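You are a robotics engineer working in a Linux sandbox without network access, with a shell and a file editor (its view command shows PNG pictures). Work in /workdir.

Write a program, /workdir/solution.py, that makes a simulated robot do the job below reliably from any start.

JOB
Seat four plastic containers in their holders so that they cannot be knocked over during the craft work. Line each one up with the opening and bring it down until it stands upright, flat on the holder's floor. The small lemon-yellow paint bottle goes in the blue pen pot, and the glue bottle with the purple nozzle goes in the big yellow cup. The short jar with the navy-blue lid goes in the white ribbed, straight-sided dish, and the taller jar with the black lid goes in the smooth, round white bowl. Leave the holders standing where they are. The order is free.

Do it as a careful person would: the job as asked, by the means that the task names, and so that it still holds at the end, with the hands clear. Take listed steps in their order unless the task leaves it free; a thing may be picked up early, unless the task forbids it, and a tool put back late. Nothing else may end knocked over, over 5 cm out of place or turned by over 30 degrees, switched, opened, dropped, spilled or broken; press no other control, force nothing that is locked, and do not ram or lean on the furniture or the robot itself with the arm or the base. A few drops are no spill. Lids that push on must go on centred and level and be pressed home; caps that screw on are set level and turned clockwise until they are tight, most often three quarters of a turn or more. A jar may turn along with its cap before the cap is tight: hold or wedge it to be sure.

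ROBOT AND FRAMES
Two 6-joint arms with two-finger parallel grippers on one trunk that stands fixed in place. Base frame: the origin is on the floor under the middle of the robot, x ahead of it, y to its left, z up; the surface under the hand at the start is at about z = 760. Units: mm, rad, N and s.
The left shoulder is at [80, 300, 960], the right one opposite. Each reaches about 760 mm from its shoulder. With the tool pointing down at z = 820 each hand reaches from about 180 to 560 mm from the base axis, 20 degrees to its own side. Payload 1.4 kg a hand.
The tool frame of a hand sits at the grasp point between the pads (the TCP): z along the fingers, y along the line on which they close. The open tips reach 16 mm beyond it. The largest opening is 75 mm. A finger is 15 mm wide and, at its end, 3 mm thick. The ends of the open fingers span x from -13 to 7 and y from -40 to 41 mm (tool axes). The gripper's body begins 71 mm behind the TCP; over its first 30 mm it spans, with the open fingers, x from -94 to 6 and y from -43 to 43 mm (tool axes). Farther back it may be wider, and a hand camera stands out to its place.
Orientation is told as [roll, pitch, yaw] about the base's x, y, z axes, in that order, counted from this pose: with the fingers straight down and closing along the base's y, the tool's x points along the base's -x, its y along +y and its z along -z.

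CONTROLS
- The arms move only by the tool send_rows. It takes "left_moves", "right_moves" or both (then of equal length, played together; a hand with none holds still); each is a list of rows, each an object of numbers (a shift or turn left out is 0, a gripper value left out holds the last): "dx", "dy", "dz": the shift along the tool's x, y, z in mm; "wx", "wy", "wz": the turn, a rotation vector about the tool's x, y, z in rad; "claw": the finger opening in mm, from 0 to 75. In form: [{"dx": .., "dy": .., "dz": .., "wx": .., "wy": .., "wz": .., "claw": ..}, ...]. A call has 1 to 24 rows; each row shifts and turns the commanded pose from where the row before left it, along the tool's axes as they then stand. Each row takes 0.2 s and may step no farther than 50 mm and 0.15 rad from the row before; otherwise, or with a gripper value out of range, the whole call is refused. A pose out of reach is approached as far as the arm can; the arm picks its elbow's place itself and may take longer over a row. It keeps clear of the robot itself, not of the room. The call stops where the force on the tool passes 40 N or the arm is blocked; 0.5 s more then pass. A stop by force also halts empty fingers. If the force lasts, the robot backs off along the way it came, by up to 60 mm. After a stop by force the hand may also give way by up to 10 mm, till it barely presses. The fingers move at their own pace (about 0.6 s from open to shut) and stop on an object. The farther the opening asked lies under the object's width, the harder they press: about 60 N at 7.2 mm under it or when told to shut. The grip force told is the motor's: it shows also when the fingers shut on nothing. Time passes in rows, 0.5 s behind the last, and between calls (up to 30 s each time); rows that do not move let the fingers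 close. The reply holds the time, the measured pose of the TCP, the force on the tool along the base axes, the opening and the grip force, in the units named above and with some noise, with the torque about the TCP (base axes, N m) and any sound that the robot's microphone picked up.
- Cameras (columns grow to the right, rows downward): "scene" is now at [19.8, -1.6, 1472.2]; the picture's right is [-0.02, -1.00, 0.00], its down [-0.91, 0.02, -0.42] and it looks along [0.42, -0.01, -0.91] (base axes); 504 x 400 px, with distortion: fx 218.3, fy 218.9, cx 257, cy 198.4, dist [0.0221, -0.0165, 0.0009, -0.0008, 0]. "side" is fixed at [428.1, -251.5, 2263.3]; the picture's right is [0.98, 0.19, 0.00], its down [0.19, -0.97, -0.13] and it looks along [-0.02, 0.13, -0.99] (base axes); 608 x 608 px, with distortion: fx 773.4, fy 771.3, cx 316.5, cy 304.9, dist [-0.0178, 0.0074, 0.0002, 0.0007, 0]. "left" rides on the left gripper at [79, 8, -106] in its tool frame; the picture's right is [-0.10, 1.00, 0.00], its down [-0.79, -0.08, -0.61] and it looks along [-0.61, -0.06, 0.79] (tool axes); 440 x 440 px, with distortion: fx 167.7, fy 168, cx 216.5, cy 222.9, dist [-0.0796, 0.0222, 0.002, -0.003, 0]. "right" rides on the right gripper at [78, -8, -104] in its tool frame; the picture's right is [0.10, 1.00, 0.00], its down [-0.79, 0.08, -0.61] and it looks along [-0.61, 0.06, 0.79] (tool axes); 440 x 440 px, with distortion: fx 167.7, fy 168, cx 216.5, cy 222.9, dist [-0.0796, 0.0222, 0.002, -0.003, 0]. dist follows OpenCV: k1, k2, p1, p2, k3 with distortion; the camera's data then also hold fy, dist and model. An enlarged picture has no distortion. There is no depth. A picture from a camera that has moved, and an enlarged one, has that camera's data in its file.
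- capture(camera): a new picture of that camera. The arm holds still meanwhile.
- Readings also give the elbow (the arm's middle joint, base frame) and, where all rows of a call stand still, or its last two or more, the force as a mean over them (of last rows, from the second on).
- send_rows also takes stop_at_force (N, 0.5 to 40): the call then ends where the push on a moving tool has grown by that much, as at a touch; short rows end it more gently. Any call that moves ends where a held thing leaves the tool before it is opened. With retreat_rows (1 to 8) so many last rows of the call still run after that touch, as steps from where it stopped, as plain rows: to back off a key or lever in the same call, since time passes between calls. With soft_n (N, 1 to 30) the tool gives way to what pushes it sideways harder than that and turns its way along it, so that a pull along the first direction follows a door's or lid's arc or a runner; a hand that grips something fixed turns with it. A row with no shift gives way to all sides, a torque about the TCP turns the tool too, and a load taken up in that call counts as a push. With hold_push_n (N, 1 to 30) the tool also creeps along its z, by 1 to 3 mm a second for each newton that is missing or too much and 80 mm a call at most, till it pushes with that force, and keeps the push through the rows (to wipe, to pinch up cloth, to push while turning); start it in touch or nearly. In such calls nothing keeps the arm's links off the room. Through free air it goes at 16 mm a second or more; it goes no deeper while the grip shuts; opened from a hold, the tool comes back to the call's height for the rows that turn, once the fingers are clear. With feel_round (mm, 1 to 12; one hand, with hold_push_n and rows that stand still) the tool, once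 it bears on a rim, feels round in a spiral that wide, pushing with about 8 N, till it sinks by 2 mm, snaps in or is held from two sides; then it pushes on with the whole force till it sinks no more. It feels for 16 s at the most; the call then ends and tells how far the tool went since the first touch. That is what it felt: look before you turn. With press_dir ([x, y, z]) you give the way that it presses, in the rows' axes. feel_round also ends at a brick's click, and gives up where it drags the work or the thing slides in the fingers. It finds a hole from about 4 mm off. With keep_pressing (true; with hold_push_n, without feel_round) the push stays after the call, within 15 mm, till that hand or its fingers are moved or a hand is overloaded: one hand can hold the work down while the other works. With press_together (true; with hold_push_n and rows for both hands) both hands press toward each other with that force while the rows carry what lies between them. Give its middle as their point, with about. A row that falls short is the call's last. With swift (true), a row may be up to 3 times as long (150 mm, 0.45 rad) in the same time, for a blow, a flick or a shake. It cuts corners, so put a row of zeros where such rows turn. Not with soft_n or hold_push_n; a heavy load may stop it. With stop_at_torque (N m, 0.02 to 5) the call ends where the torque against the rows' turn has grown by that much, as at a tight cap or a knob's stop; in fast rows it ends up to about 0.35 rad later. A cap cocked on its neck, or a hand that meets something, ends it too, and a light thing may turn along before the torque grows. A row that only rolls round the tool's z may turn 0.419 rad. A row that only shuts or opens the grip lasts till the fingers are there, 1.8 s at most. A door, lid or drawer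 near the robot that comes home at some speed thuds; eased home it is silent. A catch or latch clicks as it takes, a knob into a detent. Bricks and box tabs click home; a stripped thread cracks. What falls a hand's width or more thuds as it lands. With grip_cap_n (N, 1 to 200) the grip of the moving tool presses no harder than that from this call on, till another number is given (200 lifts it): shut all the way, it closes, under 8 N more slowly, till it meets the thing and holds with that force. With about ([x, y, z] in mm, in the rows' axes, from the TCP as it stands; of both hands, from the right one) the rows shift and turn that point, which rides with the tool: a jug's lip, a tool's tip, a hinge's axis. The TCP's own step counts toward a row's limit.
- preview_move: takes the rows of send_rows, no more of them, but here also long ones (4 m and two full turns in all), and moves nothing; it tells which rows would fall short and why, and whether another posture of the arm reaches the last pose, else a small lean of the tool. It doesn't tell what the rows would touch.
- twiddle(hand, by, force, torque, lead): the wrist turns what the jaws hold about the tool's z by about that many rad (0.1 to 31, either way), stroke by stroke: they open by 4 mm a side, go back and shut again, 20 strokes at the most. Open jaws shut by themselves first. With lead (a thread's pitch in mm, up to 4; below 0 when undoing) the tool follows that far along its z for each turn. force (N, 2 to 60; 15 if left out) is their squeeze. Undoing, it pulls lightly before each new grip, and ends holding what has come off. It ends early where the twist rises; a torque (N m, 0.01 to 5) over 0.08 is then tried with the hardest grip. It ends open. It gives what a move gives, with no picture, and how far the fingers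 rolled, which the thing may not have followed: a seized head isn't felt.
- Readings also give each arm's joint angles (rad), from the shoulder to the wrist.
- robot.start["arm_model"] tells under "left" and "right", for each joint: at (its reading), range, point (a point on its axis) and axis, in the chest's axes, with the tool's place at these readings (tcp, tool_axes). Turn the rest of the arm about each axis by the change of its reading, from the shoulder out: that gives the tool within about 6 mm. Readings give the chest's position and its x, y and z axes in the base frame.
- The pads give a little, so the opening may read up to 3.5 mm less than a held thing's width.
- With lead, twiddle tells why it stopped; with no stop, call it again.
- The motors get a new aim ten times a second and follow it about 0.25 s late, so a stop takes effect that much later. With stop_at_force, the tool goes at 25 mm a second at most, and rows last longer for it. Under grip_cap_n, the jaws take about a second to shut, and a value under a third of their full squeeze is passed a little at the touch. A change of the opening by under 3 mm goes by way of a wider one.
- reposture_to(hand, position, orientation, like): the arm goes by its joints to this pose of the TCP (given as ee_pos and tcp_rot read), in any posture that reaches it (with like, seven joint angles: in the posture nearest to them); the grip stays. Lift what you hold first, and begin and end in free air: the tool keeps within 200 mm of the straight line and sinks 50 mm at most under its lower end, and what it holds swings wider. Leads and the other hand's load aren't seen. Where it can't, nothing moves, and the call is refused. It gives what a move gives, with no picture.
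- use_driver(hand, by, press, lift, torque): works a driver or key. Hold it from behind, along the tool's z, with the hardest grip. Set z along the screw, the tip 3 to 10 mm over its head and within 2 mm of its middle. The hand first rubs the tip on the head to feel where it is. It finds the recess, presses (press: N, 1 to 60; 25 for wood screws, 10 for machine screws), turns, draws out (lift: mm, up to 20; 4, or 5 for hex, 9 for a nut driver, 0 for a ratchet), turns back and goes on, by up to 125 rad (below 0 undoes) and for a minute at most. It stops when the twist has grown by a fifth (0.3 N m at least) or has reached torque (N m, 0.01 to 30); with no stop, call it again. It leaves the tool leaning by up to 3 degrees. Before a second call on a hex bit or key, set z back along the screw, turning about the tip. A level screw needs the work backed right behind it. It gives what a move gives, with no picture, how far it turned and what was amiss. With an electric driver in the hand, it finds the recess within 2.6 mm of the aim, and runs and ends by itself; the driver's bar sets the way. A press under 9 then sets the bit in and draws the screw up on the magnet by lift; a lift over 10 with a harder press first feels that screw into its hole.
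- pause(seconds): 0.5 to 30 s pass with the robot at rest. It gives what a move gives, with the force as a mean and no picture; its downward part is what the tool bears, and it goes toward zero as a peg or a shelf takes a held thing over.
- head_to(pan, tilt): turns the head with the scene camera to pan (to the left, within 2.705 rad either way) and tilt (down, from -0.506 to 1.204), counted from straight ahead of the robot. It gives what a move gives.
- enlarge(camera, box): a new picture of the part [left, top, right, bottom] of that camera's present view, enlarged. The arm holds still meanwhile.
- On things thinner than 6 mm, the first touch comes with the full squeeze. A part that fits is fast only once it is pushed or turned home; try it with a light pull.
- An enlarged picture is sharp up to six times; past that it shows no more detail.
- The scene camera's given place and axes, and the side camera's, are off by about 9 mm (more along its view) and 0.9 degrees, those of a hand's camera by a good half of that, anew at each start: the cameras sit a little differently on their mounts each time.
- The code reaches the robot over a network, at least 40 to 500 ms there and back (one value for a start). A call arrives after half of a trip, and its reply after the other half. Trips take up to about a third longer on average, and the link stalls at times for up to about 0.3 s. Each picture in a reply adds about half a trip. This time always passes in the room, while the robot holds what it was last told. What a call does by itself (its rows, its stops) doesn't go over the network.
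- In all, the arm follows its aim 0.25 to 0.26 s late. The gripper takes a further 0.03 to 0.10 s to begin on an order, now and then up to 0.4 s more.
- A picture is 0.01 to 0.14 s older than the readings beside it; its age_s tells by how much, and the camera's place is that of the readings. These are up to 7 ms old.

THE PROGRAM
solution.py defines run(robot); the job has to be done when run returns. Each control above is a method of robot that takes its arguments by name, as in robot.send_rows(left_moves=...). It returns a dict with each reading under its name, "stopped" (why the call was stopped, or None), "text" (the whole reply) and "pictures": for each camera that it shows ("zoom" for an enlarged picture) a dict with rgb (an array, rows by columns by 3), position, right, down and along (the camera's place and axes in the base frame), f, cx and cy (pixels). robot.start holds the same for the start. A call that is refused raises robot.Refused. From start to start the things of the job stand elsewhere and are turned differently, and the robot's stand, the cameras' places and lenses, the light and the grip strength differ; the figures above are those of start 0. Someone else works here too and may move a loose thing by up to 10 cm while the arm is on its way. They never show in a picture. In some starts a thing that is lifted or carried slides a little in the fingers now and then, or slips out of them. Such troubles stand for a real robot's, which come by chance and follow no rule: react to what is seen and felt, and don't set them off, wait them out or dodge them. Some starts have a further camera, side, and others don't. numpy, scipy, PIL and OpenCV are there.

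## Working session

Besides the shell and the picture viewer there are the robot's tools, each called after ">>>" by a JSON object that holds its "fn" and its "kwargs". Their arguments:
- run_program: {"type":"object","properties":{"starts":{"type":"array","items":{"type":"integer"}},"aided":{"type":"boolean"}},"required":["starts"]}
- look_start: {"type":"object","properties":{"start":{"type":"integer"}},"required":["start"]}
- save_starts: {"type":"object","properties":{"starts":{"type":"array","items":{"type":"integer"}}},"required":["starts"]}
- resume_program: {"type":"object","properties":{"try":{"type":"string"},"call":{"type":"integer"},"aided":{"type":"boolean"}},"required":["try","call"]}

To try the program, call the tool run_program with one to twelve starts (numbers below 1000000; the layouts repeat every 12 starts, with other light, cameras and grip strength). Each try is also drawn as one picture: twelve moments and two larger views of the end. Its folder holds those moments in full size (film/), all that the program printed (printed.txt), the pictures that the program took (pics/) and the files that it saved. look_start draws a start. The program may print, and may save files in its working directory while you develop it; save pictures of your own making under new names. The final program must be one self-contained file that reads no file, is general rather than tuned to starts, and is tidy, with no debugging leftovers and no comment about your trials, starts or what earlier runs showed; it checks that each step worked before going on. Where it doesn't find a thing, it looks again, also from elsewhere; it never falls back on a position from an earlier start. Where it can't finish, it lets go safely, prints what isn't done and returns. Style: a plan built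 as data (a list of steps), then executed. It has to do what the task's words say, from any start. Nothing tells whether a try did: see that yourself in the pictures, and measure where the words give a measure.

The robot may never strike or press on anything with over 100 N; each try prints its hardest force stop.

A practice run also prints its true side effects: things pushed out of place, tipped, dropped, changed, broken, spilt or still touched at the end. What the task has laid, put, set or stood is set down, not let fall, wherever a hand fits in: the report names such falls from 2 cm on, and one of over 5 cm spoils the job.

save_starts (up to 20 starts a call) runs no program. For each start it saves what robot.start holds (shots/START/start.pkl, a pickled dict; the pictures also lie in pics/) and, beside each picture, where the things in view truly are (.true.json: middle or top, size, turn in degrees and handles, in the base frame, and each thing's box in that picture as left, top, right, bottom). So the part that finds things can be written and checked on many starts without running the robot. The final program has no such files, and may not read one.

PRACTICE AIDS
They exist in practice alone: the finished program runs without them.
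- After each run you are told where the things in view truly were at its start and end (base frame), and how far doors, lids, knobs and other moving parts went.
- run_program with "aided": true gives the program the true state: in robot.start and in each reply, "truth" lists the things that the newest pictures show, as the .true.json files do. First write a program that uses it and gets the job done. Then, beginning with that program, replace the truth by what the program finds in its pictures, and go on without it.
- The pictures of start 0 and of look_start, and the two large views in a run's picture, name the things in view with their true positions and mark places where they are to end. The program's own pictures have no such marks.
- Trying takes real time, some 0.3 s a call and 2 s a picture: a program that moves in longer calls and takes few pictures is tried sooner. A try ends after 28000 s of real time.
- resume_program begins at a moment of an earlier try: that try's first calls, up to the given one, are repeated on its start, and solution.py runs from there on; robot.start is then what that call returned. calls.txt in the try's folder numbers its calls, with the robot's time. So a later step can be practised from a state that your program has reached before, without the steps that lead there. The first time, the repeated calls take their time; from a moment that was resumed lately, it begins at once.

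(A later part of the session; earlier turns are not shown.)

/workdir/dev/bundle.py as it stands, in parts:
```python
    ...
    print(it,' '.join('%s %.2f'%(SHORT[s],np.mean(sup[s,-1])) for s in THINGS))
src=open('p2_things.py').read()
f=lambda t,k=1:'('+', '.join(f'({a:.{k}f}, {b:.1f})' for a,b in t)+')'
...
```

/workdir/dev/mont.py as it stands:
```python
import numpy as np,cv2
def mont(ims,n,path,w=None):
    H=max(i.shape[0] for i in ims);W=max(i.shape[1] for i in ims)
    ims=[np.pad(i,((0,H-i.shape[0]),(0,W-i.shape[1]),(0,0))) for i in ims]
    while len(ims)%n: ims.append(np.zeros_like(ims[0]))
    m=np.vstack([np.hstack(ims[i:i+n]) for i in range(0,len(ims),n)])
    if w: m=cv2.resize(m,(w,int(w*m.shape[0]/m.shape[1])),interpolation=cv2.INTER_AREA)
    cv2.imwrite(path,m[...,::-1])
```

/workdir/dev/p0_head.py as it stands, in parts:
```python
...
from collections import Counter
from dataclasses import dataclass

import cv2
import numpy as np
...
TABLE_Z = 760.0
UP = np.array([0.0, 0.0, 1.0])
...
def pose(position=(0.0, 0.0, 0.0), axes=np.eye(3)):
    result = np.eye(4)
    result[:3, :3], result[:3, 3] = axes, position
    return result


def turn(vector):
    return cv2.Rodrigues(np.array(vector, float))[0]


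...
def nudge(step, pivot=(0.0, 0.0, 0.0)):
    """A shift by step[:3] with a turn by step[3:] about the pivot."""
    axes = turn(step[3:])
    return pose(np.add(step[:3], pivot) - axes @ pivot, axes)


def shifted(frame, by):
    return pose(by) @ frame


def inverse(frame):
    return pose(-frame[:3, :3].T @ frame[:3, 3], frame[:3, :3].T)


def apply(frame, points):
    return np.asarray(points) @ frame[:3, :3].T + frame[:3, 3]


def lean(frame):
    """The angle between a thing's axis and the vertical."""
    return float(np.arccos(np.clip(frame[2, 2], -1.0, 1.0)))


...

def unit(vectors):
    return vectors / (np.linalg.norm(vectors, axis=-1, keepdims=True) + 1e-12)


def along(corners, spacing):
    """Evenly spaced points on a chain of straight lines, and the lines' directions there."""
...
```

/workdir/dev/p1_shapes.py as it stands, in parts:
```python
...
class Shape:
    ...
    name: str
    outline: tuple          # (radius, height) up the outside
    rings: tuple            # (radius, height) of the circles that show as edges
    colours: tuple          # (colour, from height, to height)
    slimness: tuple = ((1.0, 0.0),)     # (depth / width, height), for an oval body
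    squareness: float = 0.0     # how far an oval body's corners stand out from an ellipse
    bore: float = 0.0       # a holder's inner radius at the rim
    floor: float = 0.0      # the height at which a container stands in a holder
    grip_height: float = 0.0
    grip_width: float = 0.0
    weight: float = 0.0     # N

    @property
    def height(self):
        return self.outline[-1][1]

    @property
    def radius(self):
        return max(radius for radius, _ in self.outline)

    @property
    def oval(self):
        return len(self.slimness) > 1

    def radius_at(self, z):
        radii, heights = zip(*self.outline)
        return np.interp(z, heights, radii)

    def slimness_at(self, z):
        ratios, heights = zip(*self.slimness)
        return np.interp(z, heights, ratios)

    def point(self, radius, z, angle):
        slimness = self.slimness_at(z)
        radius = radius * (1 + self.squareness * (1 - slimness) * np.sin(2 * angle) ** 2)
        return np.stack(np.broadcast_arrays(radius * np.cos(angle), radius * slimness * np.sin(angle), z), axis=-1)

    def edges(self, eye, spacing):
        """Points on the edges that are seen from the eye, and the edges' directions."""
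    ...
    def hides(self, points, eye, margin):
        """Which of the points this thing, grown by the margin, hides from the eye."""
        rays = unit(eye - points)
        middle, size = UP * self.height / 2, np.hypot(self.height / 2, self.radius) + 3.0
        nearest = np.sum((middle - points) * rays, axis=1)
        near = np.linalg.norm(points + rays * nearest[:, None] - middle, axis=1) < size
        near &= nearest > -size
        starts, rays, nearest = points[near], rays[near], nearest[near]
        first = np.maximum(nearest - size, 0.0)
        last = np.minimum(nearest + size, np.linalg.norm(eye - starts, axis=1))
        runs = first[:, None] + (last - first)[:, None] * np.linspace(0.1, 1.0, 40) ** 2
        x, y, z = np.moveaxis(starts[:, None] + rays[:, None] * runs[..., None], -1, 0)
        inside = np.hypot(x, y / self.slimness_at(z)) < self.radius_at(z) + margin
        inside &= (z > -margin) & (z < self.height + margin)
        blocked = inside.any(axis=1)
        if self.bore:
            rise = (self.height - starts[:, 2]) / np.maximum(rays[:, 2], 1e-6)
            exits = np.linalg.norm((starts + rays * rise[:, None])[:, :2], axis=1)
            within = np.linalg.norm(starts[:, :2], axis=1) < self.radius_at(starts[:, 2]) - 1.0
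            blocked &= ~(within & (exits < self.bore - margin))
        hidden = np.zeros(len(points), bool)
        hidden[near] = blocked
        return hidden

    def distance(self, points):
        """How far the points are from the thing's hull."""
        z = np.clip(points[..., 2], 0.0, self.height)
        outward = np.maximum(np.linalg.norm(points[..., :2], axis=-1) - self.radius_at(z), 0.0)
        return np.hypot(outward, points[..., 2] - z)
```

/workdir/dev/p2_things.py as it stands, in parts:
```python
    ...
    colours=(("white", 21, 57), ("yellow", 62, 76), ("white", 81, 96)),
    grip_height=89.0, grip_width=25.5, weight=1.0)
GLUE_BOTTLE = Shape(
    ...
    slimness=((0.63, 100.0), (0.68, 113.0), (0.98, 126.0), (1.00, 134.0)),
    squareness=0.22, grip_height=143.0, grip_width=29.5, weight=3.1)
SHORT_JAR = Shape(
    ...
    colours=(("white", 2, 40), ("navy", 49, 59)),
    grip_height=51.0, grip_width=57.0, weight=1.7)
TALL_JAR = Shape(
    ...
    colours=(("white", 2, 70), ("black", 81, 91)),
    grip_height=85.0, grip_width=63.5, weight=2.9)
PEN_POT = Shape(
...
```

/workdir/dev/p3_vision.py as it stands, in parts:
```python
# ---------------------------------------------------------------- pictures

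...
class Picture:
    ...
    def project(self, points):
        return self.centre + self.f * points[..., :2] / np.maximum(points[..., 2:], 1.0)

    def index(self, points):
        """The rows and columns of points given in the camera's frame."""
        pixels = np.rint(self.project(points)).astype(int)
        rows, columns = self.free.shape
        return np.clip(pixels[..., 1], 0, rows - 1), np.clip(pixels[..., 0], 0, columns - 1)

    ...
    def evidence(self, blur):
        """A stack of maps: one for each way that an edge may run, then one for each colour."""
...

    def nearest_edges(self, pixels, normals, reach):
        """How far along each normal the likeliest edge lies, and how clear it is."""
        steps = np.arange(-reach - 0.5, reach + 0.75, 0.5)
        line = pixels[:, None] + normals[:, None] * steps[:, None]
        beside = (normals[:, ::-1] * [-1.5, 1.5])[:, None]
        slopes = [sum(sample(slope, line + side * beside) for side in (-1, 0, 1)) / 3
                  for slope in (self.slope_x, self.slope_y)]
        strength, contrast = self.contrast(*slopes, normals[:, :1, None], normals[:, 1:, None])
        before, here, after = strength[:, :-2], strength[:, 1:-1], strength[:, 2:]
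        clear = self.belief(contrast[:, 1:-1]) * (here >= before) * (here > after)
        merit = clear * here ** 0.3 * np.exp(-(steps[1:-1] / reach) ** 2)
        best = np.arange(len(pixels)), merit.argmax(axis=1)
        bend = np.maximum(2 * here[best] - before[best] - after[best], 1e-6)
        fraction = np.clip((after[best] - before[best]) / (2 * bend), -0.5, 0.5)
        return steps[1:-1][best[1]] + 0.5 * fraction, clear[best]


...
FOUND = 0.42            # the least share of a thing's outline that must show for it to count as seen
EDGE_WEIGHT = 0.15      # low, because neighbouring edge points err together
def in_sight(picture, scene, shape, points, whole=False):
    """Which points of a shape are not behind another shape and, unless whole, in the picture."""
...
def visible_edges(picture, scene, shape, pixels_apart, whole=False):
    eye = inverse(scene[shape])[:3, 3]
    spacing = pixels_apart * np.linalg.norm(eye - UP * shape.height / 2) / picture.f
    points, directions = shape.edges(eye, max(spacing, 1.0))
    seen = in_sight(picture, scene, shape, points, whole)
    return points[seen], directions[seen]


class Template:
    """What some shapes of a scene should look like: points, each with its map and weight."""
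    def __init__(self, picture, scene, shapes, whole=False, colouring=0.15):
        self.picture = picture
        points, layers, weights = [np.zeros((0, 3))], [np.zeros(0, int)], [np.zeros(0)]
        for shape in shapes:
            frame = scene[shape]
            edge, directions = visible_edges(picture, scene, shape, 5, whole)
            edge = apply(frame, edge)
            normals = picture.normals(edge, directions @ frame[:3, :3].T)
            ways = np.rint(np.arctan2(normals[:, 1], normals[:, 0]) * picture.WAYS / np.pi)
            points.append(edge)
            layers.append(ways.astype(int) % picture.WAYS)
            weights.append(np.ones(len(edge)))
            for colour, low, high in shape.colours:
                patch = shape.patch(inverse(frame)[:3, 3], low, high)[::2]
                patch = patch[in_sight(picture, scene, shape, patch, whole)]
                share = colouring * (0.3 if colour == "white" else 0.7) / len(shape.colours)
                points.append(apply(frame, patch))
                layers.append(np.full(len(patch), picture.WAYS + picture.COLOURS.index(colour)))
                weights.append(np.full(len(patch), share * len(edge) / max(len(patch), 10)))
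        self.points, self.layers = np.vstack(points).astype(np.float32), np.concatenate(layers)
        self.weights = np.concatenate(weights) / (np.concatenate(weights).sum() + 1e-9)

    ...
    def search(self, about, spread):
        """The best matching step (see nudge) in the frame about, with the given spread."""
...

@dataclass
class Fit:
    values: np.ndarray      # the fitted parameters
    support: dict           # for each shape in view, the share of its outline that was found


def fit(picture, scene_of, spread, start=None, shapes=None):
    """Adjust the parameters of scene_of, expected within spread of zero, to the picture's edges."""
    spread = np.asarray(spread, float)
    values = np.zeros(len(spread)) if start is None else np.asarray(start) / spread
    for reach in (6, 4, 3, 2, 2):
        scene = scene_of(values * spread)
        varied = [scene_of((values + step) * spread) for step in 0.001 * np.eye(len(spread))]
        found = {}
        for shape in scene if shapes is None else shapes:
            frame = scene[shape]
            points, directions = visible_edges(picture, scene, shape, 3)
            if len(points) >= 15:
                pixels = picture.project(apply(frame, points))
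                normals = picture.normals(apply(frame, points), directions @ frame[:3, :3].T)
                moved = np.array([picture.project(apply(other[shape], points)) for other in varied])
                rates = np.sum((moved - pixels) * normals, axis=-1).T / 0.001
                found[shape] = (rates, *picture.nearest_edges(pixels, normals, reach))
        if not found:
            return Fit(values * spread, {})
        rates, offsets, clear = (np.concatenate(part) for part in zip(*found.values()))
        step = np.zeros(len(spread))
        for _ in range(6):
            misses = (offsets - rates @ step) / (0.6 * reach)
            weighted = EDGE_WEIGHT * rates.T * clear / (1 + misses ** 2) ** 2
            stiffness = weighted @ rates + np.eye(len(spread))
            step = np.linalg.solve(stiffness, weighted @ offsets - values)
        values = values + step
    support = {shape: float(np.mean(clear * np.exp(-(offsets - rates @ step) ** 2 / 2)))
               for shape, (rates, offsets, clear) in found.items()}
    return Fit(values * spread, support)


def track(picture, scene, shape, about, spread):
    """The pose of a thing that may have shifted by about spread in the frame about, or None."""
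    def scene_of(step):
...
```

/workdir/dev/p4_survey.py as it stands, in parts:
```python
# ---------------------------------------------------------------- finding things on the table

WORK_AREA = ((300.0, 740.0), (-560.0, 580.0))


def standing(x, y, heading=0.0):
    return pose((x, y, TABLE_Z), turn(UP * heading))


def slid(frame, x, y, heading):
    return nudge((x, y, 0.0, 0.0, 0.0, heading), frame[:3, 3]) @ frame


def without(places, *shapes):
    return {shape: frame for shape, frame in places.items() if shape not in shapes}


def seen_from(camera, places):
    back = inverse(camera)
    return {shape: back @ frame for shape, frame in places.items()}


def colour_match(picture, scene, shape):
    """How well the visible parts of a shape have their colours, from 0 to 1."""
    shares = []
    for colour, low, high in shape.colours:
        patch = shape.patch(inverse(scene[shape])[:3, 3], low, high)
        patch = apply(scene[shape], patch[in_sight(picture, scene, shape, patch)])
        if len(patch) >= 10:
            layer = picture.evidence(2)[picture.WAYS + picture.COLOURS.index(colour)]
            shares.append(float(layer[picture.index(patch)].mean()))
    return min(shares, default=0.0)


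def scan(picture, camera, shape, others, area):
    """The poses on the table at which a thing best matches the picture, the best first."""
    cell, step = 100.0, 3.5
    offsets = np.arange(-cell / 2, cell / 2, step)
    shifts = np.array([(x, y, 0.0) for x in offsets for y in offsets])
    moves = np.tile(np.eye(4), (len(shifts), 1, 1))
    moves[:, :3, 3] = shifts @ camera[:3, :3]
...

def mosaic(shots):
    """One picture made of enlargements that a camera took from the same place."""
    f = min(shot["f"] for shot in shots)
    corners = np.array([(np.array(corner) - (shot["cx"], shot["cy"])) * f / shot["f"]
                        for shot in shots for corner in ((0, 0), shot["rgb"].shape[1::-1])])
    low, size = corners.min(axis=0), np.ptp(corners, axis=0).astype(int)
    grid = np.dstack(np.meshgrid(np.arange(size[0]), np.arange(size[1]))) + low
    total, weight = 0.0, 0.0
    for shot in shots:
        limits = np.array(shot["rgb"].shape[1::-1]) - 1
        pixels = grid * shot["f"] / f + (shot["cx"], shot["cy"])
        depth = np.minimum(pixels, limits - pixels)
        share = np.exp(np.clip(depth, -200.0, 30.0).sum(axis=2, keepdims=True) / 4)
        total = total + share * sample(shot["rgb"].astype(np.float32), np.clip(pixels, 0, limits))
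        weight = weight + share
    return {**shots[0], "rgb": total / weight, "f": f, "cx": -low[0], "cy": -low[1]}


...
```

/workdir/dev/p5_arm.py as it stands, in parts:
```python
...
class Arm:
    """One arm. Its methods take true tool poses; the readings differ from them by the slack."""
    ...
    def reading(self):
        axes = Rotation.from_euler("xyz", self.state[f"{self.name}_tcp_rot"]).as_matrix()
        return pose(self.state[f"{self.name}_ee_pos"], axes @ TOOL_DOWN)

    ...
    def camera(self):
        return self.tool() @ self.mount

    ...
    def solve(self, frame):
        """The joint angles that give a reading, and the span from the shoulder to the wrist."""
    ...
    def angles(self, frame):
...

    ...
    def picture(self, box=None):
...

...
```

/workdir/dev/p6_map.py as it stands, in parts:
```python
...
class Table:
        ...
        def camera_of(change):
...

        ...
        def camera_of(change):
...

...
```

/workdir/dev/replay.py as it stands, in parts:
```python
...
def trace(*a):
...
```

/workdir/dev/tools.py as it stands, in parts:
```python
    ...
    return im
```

View /workdir/v/a.png

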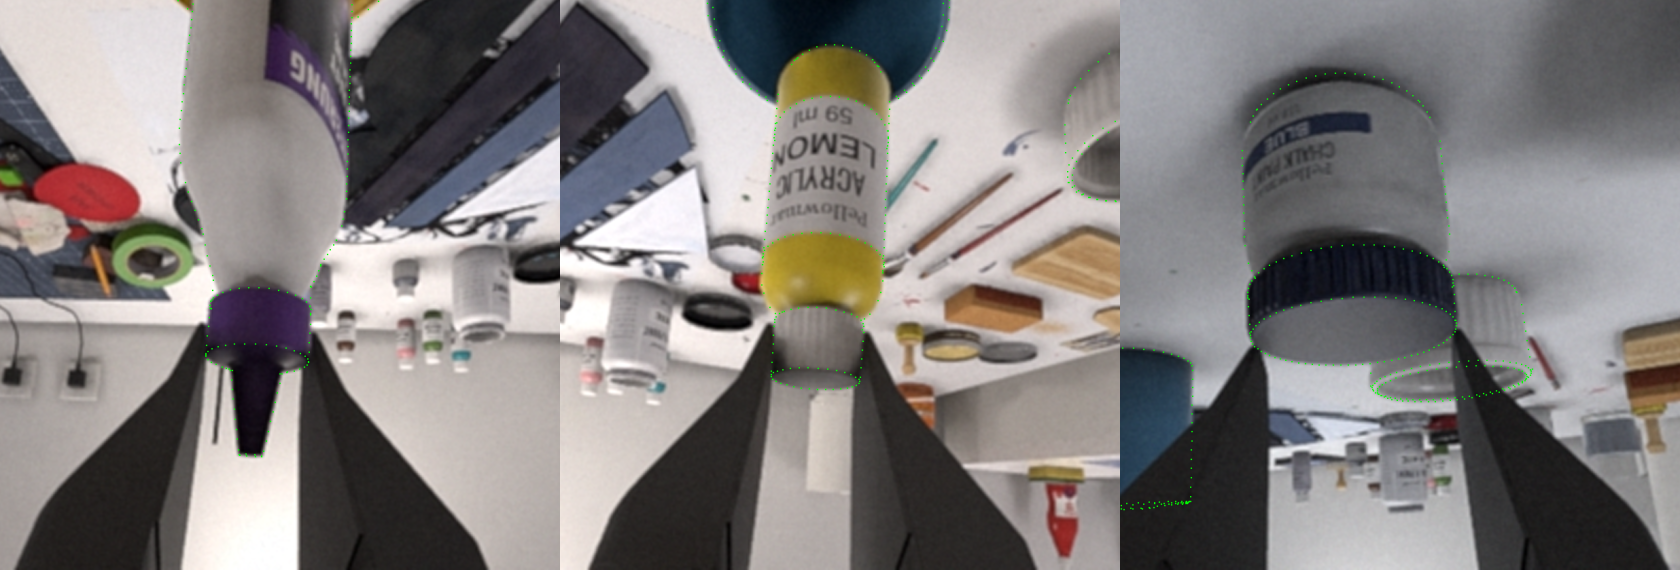

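```bash
cd /workdir/dev; cp -r /workdir/dev /workdir/dev_v1 2>/dev/null; rm -f /workdir/dev_v1/*.pkl; python3 - <<'E'
from tools import *
import re
st,L,F=pickle.load(open('../runs/012_start5/log.pkl','rb'))
m=st['arm_model']['left']; print(m['range'],m['at'])
class R: start=st
a=Arm(R,'left'); np.set_printoptions(precision=3); print(a.angles(a.reading()),a.base)
for f in sorted(glob.glob('../runs/01[12]_*/trace.txt')):
    if 'start2/' in f: continue
    z={};out=[];cur=None
    for l in open(f):
        m=re.search(r'TRUE (\w+) \[(.*)\]',l)
        if m: z[m[1]]=eval(m[2])
        m=re.search(r'LOWER (\w+)',l)
        if m: cur=m[1];out.append('| '+cur)
        m=re.search(r'probe (\S+) \[(.*?)\]',l)
        if m: out.append('%.1f(%d)'%(float(m[2].split()[2])-float(m[1]),z[cur][2]-dict(pnt=810,glu=883,sjar=796,tjar=818)[cur]))
    print(' '.join(out))
E
```

```text
[[-2.58309, 3.01942], [-1.53589, 2.05949], [0.0, 0.0], [0.03491, 3.05433], [-1.53589, 1.53589], [0.03491, 3.10669], [-2.05949, 2.05949]] [0.00471, 0.46583, 0.0, 1.62874, 1.0472, 1.56486, -0.00541]
[-0.005 -1.106  1.39   1.046 -0.005  0.005] [ 60.1 300.  960. ]
| glu 1.0(1) 3.7(1) 6.1(1) | pnt 0.9(1) 3.6(1) 6.3(1) | tjar 0.9(3) 1.4(1) 3.9(0) 6.5(0) | sjar 1.8(3) 2.1(0) 5.2(0)
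| glu 2.0(3) 3.4(1) 5.9(1) | pnt 1.1(2) 3.2(1) 6.3(1) | tjar 1.0(2) 1.9(0) 4.5(0) 7.1(0) | sjar 1.5(2) 2.4(0) 5.5(0)
| glu 1.2(1) 3.6(1) 6.4(1) | pnt 0.4(1) 3.5(1) 6.7(1) | tjar -0.2(1) 2.3(0) 4.9(0)
| glu 1.0(2) 2.5(0) 5.3(0) | pnt 2.9(3) 3.6(1) 6.5(1) | tjar 2.5(4) 2.8(2) 4.4(0) 7.3(0) | sjar 0.9(1) 3.2(0) 6.2(0)
| glu 1.7(2) 2.3(0) 5.0(0) | pnt 0.4(1) 2.9(1) 5.8(1) | tjar 1.0(2) 2.4(0) 4.7(0) | sjar 0.8(1) 3.0(0) 5.9(0)
| glu 1.9(2) 2.5(0) 5.5(0) | pnt 0.5(1) 3.3(1) 6.2(1) | tjar 1.0(2) 2.2(0) 4.9(0) | sjar 3.3(3) 4.6(2)
| glu 2.5(4) 2.9(1) 5.2(0) | pnt 0.8(1) 3.2(1) 6.5(1) | tjar 0.2(1) 2.1(0) 4.8(0) | sjar 1.9(3) 2.6(1) 5.2(0)
| glu 0.2(1) 2.7(0) 5.6(0) | pnt 1.5(2) 3.1(1) 6.5(1) | tjar 0.2(2) 1.8(1) 4.0(0) 6.3(0) | sjar 2.1(3) 2.7(0) 5.2(0)
| glu 1.6(2) 3.9(1) 6.5(1) | pnt 0.8(1) 3.7(1) 6.3(1) | tjar -0.2(1) 3.4(1) 5.4(1) | sjar 0.6(1) 3.2(1) 6.1(1)
| glu 2.5(2) 3.5(0) 6.1(0) | pnt 1.5(1) 3.8(1) 7.1(1) | tjar 1.0(2) 2.0(1) 4.4(0) 7.0(0) | sjar 1.2(0) 4.1(0) 7.0(0)
| glu 1.4(3) 3.1(1) 5.3(0) | pnt 0.6(1) 3.6(1) 6.4(1) | tjar 1.0(2) 2.6(1) 5.0(1) | sjar 1.2(4) 1.4(1) 4.5(1) 7.3(1)
```

```bash
cd /workdir/dev; python3 - <<'E'
import re
def sub(f,*pairs):
    s=open(f).read()
    for a,b in zip(pairs[::2],pairs[1::2]):
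        assert s.count(a)==1,(f,a,s.count(a))
        s=s.replace(a,b)
    open(f,'w').write(s)
def between(f,a,b,new):
    s=open(f).read(); i=s.index(a); j=s.index(b,i) if b else len(s)
    open(f,'w').write(s[:i]+new+s[j:])
open('ed.py','w').write('''def sub(f,*pairs):
    s=open(f).read()
    for a,b in zip(pairs[::2],pairs[1::2]):
        assert s.count(a)==1,(f,a,s.count(a))
        s=s.replace(a,b)
    open(f,'w').write(s)
def between(f,a,b,new):
    s=open(f).read(); i=s.index(a); j=s.index(b,i) if b else len(s)
    open(f,'w').write(s[:i]+new+s[j:])
''')
sub('p0_head.py','from dataclasses import dataclass\n','from dataclasses import dataclass\nfrom functools import cached_property\n',
'def unit(vectors):','''def displaced(one, other):
    """Whether a thing's axis lies clearly elsewhere in the other pose."""
    ends = [0.0 * UP, 80.0 * UP]
    return np.linalg.norm(apply(one, ends) - apply(other, ends), axis=1).max() > 12.0


def aligned(frame, other):
    """The frame brought by the least turn onto the origin and the z axis of the other."""
    hinge = np.cross(frame[:3, 2], other[:3, 2])
    angle = np.arctan2(np.linalg.norm(hinge), frame[:3, 2] @ other[:3, 2])
    return pose(other[:3, 3], turn(unit(hinge) * angle) @ frame[:3, :3])


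def unit(vectors):''')
sub('p1_shapes.py','''    grip_height: float = 0.0
    grip_width: float = 0.0
''','''    grip_heights: tuple = ()    # where a container may be gripped, the best first
''','''    def radius_at(self, z):''','''    @property
    def middle(self):
        return UP * self.height / 2

    @cached_property
    def skin(self):
        """Points spread all over the outside."""
        levels = np.vstack([self.outline, along(self.outline, 14.0)[0]])
        return self.point(levels[:, :1], levels[:, 1:], np.arange(16) * np.pi / 8).reshape(-1, 3)

    def radius_at(self, z):''','''    def slimness_at(self, z):''','''    def width_at(self, z):
        """The width that pads meet at this height."""
        return 2 * float(self.radius_at(z + np.arange(-6.0, 7.0)).max())

    def slimness_at(self, z):''',
'''        middle, size = UP * self.height / 2, np.hypot(self.height / 2, self.radius) + 3.0
        nearest = np.sum((middle - points) * rays, axis=1)
        near = np.linalg.norm(points + rays * nearest[:, None] - middle, axis=1) < size
''','''        size = np.hypot(self.height / 2, self.radius) + 3.0
        nearest = np.sum((self.middle - points) * rays, axis=1)
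        near = np.linalg.norm(points + rays * nearest[:, None] - self.middle, axis=1) < size
''')
between('p1_shapes.py','    def distance(self',None,'''    def distance(self, points):
        """How far the points are from the thing; a holder is hollow."""
        z = np.clip(points[..., 2], 0.0, self.height)
        gap = np.linalg.norm(points[..., :2], axis=-1) - self.radius_at(z)
        if self.bore:
            gap = np.maximum(gap, np.minimum(-gap - 2.5, z - self.floor))
        return np.hypot(np.maximum(gap, 0.0), points[..., 2] - z)


''')
sub('p2_things.py','grip_height=89.0, grip_width=25.5','grip_heights=(89.0, 55.0)','grip_height=143.0, grip_width=29.5','grip_heights=(139.0,)',
 'grip_height=51.0, grip_width=57.0','grip_heights=(46.0, 53.0, 20.0)','grip_height=85.0, grip_width=63.5','grip_heights=(85.0, 22.0)')
sub('p3_vision.py','eye - UP * shape.height / 2','eye - shape.middle','(np.concatenate(weights).sum() + 1e-9)','(np.concatenate(weights).sum() + 10.0)',
'''    def nearest_edges(self''','''    def colour(self, name, blur):
        return self.evidence(blur)[self.WAYS + self.COLOURS.index(name)]

    def nearest_edges(self''')
between('p3_vision.py','@dataclass\nclass Fit',None,'''@dataclass
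class Fit:
    values: np.ndarray      # the fitted parameters
    support: dict           # for each shape in view, the share of its outline that was found
    count: int              # the number of edge points in view


def fit(picture, scene_of, spread, start=None, shapes=None):
    """Adjust the parameters of scene_of, expected within spread of zero, to the picture's edges."""
    free = spread > 0.0
    scales = np.diag(spread)[free]
    values = np.zeros(len(scales)) if start is None else start[free] / spread[free]
    for reach in (6, 4, 3, 2, 2):
        scene = scene_of(values @ scales)
        varied = [scene_of(values @ scales + step) for step in 0.001 * scales]
        found = {}
        for shape in scene if shapes is None else shapes:
            frame = scene[shape]
            points, directions = visible_edges(picture, scene, shape, 3)
            if len(points) >= 15:
                pixels = picture.project(apply(frame, points))
                normals = picture.normals(apply(frame, points), directions @ frame[:3, :3].T)
                moved = np.array([picture.project(apply(other[shape], points)) for other in varied])
                rates = np.sum((moved - pixels) * normals, axis=-1).T / 0.001
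                found[shape] = (rates, *picture.nearest_edges(pixels, normals, reach))
        if not found:
            return Fit(values @ scales, {}, 0)
        rates, offsets, clear = (np.concatenate(part) for part in zip(*found.values()))
        step = np.zeros(len(scales))
        for _ in range(6):
            misses = (offsets - rates @ step) / (0.6 * reach)
            weighted = EDGE_WEIGHT * rates.T * clear / (1 + misses ** 2) ** 2
            stiffness = weighted @ rates + np.eye(len(scales))
            step = np.linalg.solve(stiffness, weighted @ offsets - values)
        values = values + step
    support = {shape: float(np.mean(clear * np.exp(-(offsets - rates @ step) ** 2 / 2)))
               for shape, (rates, offsets, clear) in found.items()}
    return Fit(values @ scales, support, len(offsets))


def track(picture, scene, shape, about, spread):
    """The pose of a thing that may have shifted by about spread in the frame about, or None.

    A thing that is too much hidden to tell is taken to have stayed.
    """
    def scene_of(step):
        return {**scene, shape: about @ nudge(step) @ inverse(about) @ scene[shape]}

    stayed = fit(picture, scene_of, spread / 6, shapes=[shape])
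    if stayed.count < 25:
        return scene[shape]
    moved = fit(picture, scene_of, spread, Template(picture, scene, [shape]).search(about, spread), [shape])
    gain = moved.support.get(shape, 0.0) - stayed.support[shape]
    result = moved if gain > 0.1 + 8 / stayed.count or stayed.support[shape] <= FOUND else stayed
    trace("  track", "slid" if result is moved else "stay", result.values[:3], np.degrees(result.values[3:]), result.support, stayed.support, stayed.count)
    return scene_of(result.values)[shape] if result.support.get(shape, 0.0) > FOUND else None


''')
between('p4_survey.py','# ------','def mosaic(','''# ---------------------------------------------------------------- finding things on the table

WORK_AREA = np.array([(300.0, -560.0), (740.0, 580.0)])


def resting(shape, axes):
    """The pose of a thing with these axes that rests at height zero with its middle over the origin."""
    return pose(np.r_[-(axes @ shape.middle)[:2], -(shape.skin @ axes[2]).min()], axes)


def is_level(frame):
    """Whether a thing stands, lies or is upside down, rather than leaning."""
    return abs(np.sin(2 * lean(frame))) < 1e-4


def leeway(shape, frame, play):
    """How far a thing's pose may be off (see slid), given how far it may be off along the table."""
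    leaning, angle = not is_level(frame), np.clip(0.05 * play, 0.1, 0.3)
    directed = shape.oval or np.sin(lean(frame)) > 1e-4
    return np.array([play, play, min(play, 8.0) * leaning, angle * leaning, angle * leaning, angle * directed])


def slid(shape, frame, step):
    return nudge(step, apply(frame, shape.middle)) @ frame


def without(places, *shapes):
    return {shape: frame for shape, frame in places.items() if shape not in shapes}


def distances(points, places):
    """How far each point is from the nearest of the things."""
    gaps = [shape.distance(apply(inverse(frame), points)) for shape, frame in places.items()]
    return np.min([np.full(points.shape[:-1], 1000.0)] + gaps, axis=0)


def seen_from(camera, places):
    back = inverse(camera)
    return {shape: back @ frame for shape, frame in places.items()}


class Search:
    """The search for one thing in one picture, among other things whose places are known."""
    LEANS = np.radians([8, 25, 45, 68, 90, 112, 135, 180])

    def __init__(self, picture, camera, shape, others, area=WORK_AREA):
        self.picture, self.camera, self.shape, self.others, self.area = picture, camera, shape, others, area

    def scene(self, frame):
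        return seen_from(self.camera, {**self.others, self.shape: frame})

    def covers(self, points):
        return np.all((points[..., :2] > self.area[0]) & (points[..., :2] < self.area[1]), axis=-1)

    def shift_scores(self, scene, reach):
        """Shifts along the table, and how well the thing matches after each."""
        offsets = np.arange(-reach, reach, 3.5)
        shifts = np.array([(x, y, 0.0) for x in offsets for y in offsets])
        moves = np.tile(np.eye(4), (len(shifts), 1, 1))
        moves[:, :3, 3] = shifts @ self.camera[:3, :3]
        return shifts, Template(self.picture, scene, [self.shape], whole=True, colouring=1.0).scores(moves, 4)

    def upright(self):
        """The likeliest poses of the thing if it stands free on the table."""
        shape, cell, matches = self.shape, 100.0, []
        for x in np.arange(*self.area[:, 0], cell) + cell / 2:
            for y in np.arange(*self.area[:, 1], cell) + cell / 2:
                frame = pose((x, y, TABLE_Z), turn(0.8 * UP))
                shifts, scores = self.shift_scores(seen_from(self.camera, {shape: frame}), cell / 2)
                for other, place in self.others.items():
                    gaps = np.linalg.norm((frame[:3, 3] + shifts - place[:3, 3])[:, :2], axis=1)
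                    scores[gaps < 0.7 * (shape.radius + other.radius)] = 0.0
                matches.append((scores.max(), shifted(frame, shifts[scores.argmax()])))
        if shape.oval:
            return [frame @ pose(axes=turn(UP * heading)) for frame in best_of(matches, 2)
                    for heading in np.arange(6) * np.pi / 6]
        return best_of(matches, 4)

    def sightings(self, colour):
        """Directions from the camera to the patches of a colour that no known thing explains."""
        layer = cv2.GaussianBlur(self.picture.colour(colour, 4), (0, 0), 3.0)
        rows, columns = np.nonzero((layer > 0.12) & (layer == cv2.dilate(layer, np.ones((15, 15)))))
        order = np.argsort(-layer[rows, columns])
        pixels = np.c_[columns, rows][order] - self.picture.centre
        rays = unit(np.c_[pixels, np.full(len(pixels), self.picture.f)]) @ self.camera[:3, :3].T
        eye = self.camera[:3, 3]
        points = eye + rays * (TABLE_Z + 40.0 - eye[2]) / np.minimum(rays[:, 2:], -0.01)
        open_ = self.covers(points)
        for other, frame in self.others.items():
            if other.colours[0][0] == colour:
                back = inverse(frame)
                open_ &= ~other.hides(apply(back, points + 100.0 * rays), apply(back, eye), margin=3.0)
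        chosen = []
        while open_.any() and len(chosen) < 5:
            chosen.append(rays[open_.argmax()])
            open_ &= np.linalg.norm(points - points[open_.argmax()], axis=1) > 25.0
        return chosen

    def fallen(self):
        """The likeliest poses of a container that has fallen: onto its side, its lid or something else."""
        shape, eye = self.shape, self.camera[:3, 3]
        colour, low, high = next(band for band in shape.colours if band[0] != "white")
        matches = {True: [], False: []}
        for ray in self.sightings(colour):
            for angle in self.LEANS:
                count = 1 + int((12 + shape.height / 8) * np.sin(angle))
                for heading in np.arange(count) * 2 * np.pi / count:
                    frame = shifted(resting(shape, turn(UP * heading) @ turn((angle, 0.0, 0.0))), UP * TABLE_Z)
                    mark = apply(frame, UP * (low + high) / 2)
                    frame = shifted(frame, eye + ray * (mark[2] - eye[2]) / ray[2] - mark)
                    shifts, scores = self.shift_scores(self.scene(frame), 30.0)
                    matches[is_level(frame)].append((scores.max(), shifted(frame, shifts[scores.argmax()])))
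        inside = [shifted(frame, UP * other.floor) for other, frame in self.others.items() if other.bore]
        return [self.improved(frame) for frame in best_of(matches[True], 6) + best_of(matches[False], 10) + inside]

    def improved(self, frame):
        about = inverse(self.camera) @ pose(apply(frame, self.shape.middle))
        template = Template(self.picture, self.scene(frame), [self.shape], whole=True, colouring=0.5)
        return slid(self.shape, frame, template.search(about, leeway(self.shape, frame, 5.0)))

    def refine(self, guess):
        """Fit the thing's pose near a guess. Gives how convincing the match is, and the pose."""
        shape = self.shape
        result = fit(self.picture, lambda step: self.scene(slid(shape, guess, step)),
                     leeway(shape, guess, 6.0), shapes=[shape])
        frame, support = slid(shape, guess, result.values), result.support.get(shape, 0.0)
        colour = self.colour_match(self.scene(frame))
        merit = support * (0.5 + colour) * result.count / (result.count + 15)
        if not is_level(frame):
            skin = apply(frame, shape.skin)
            propped = distances(skin, self.others).min() < 12.0 and skin[:, 2].min() > TABLE_Z - 12.0
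            merit *= 0.87 * propped
        trace_guess(shape, frame, support, colour, result.count, merit)
        return merit * (support > 0.75 * FOUND and colour > 0.3), frame

    def colour_match(self, scene):
        """How well the visible parts of the thing have their colours, from 0 to 1."""
        shape, shares = self.shape, []
        for colour, low, high in shape.colours:
            patch = shape.patch(inverse(scene[shape])[:3, 3], low, high)
            patch = apply(scene[shape], patch[in_sight(self.picture, scene, shape, patch)])
            if len(patch) >= 10:
                shares.append(float(self.picture.colour(colour, 2)[self.picture.index(patch)].mean()))
        return min(shares, default=0.0)

    def best(self, guesses):
        """The best pose near any of the guesses, or None."""
        matches = [match for match in map(self.refine, guesses) if match[0] > 0.0]
        return best_of(matches, 1)[0] if matches else None


def best_of(matches, count):
    """The poses of the best few of the matches (score, pose)."""
    return [frame for _, frame in sorted(matches, key=lambda match: -match[0])[:count]]


def adjust(picture, camera_of, spread, start, places, play, in_hand=None):
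    """Fit a camera's six parameters together with the things' places.

    Gives the parameters, the places and how much of each thing's outline was found.
    """
    def places_of(values):
        return {shape: slid(shape, places[shape], step) for shape, step in zip(places, values[6:].reshape(-1, 6))}

    def scene_of(values):
        return {**seen_from(camera_of(values[:6]), places_of(values)), **(in_hand or {})}

    leeways = np.ravel([leeway(shape, frame, play) for shape, frame in places.items()])
    result = fit(picture, scene_of, np.r_[spread, leeways], np.r_[start, 0 * leeways], list(places))
    return result.values[:6], places_of(result.values), result.support


''')
E
python3 - <<'E'
import pickle
st,L,F=pickle.load(open('/workdir/runs/011_start6/log.pkl','rb'))
for t in L[144][2]['truth']:
    if t['name'] in('blue paint jar','glue bottle'): print(t)
print(L[144][2]['pictures']['zoom']['f'],L[146][2]['pictures']['zoom']['f'],L[146][2]['pictures']['zoom']['rgb'].shape)
E
```

```text
{'name': 'blue paint jar', 'centre': [547.0, 84.0, 789.0], 'size': [57.0, 57.0, 56.0], 'yaw': -70.0, 'tilt': 90, 'foot_top_z': [752.0, 825.0]}
{'name': 'glue bottle', 'centre': [534.0, -318.0, 883.0], 'size': [66.0, 42.0, 175.0], 'yaw': -73.0, 'tilt': 1, 'foot_top_z': [796.0, 971.0]}
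664.9 244.6 (440, 440, 3)
```

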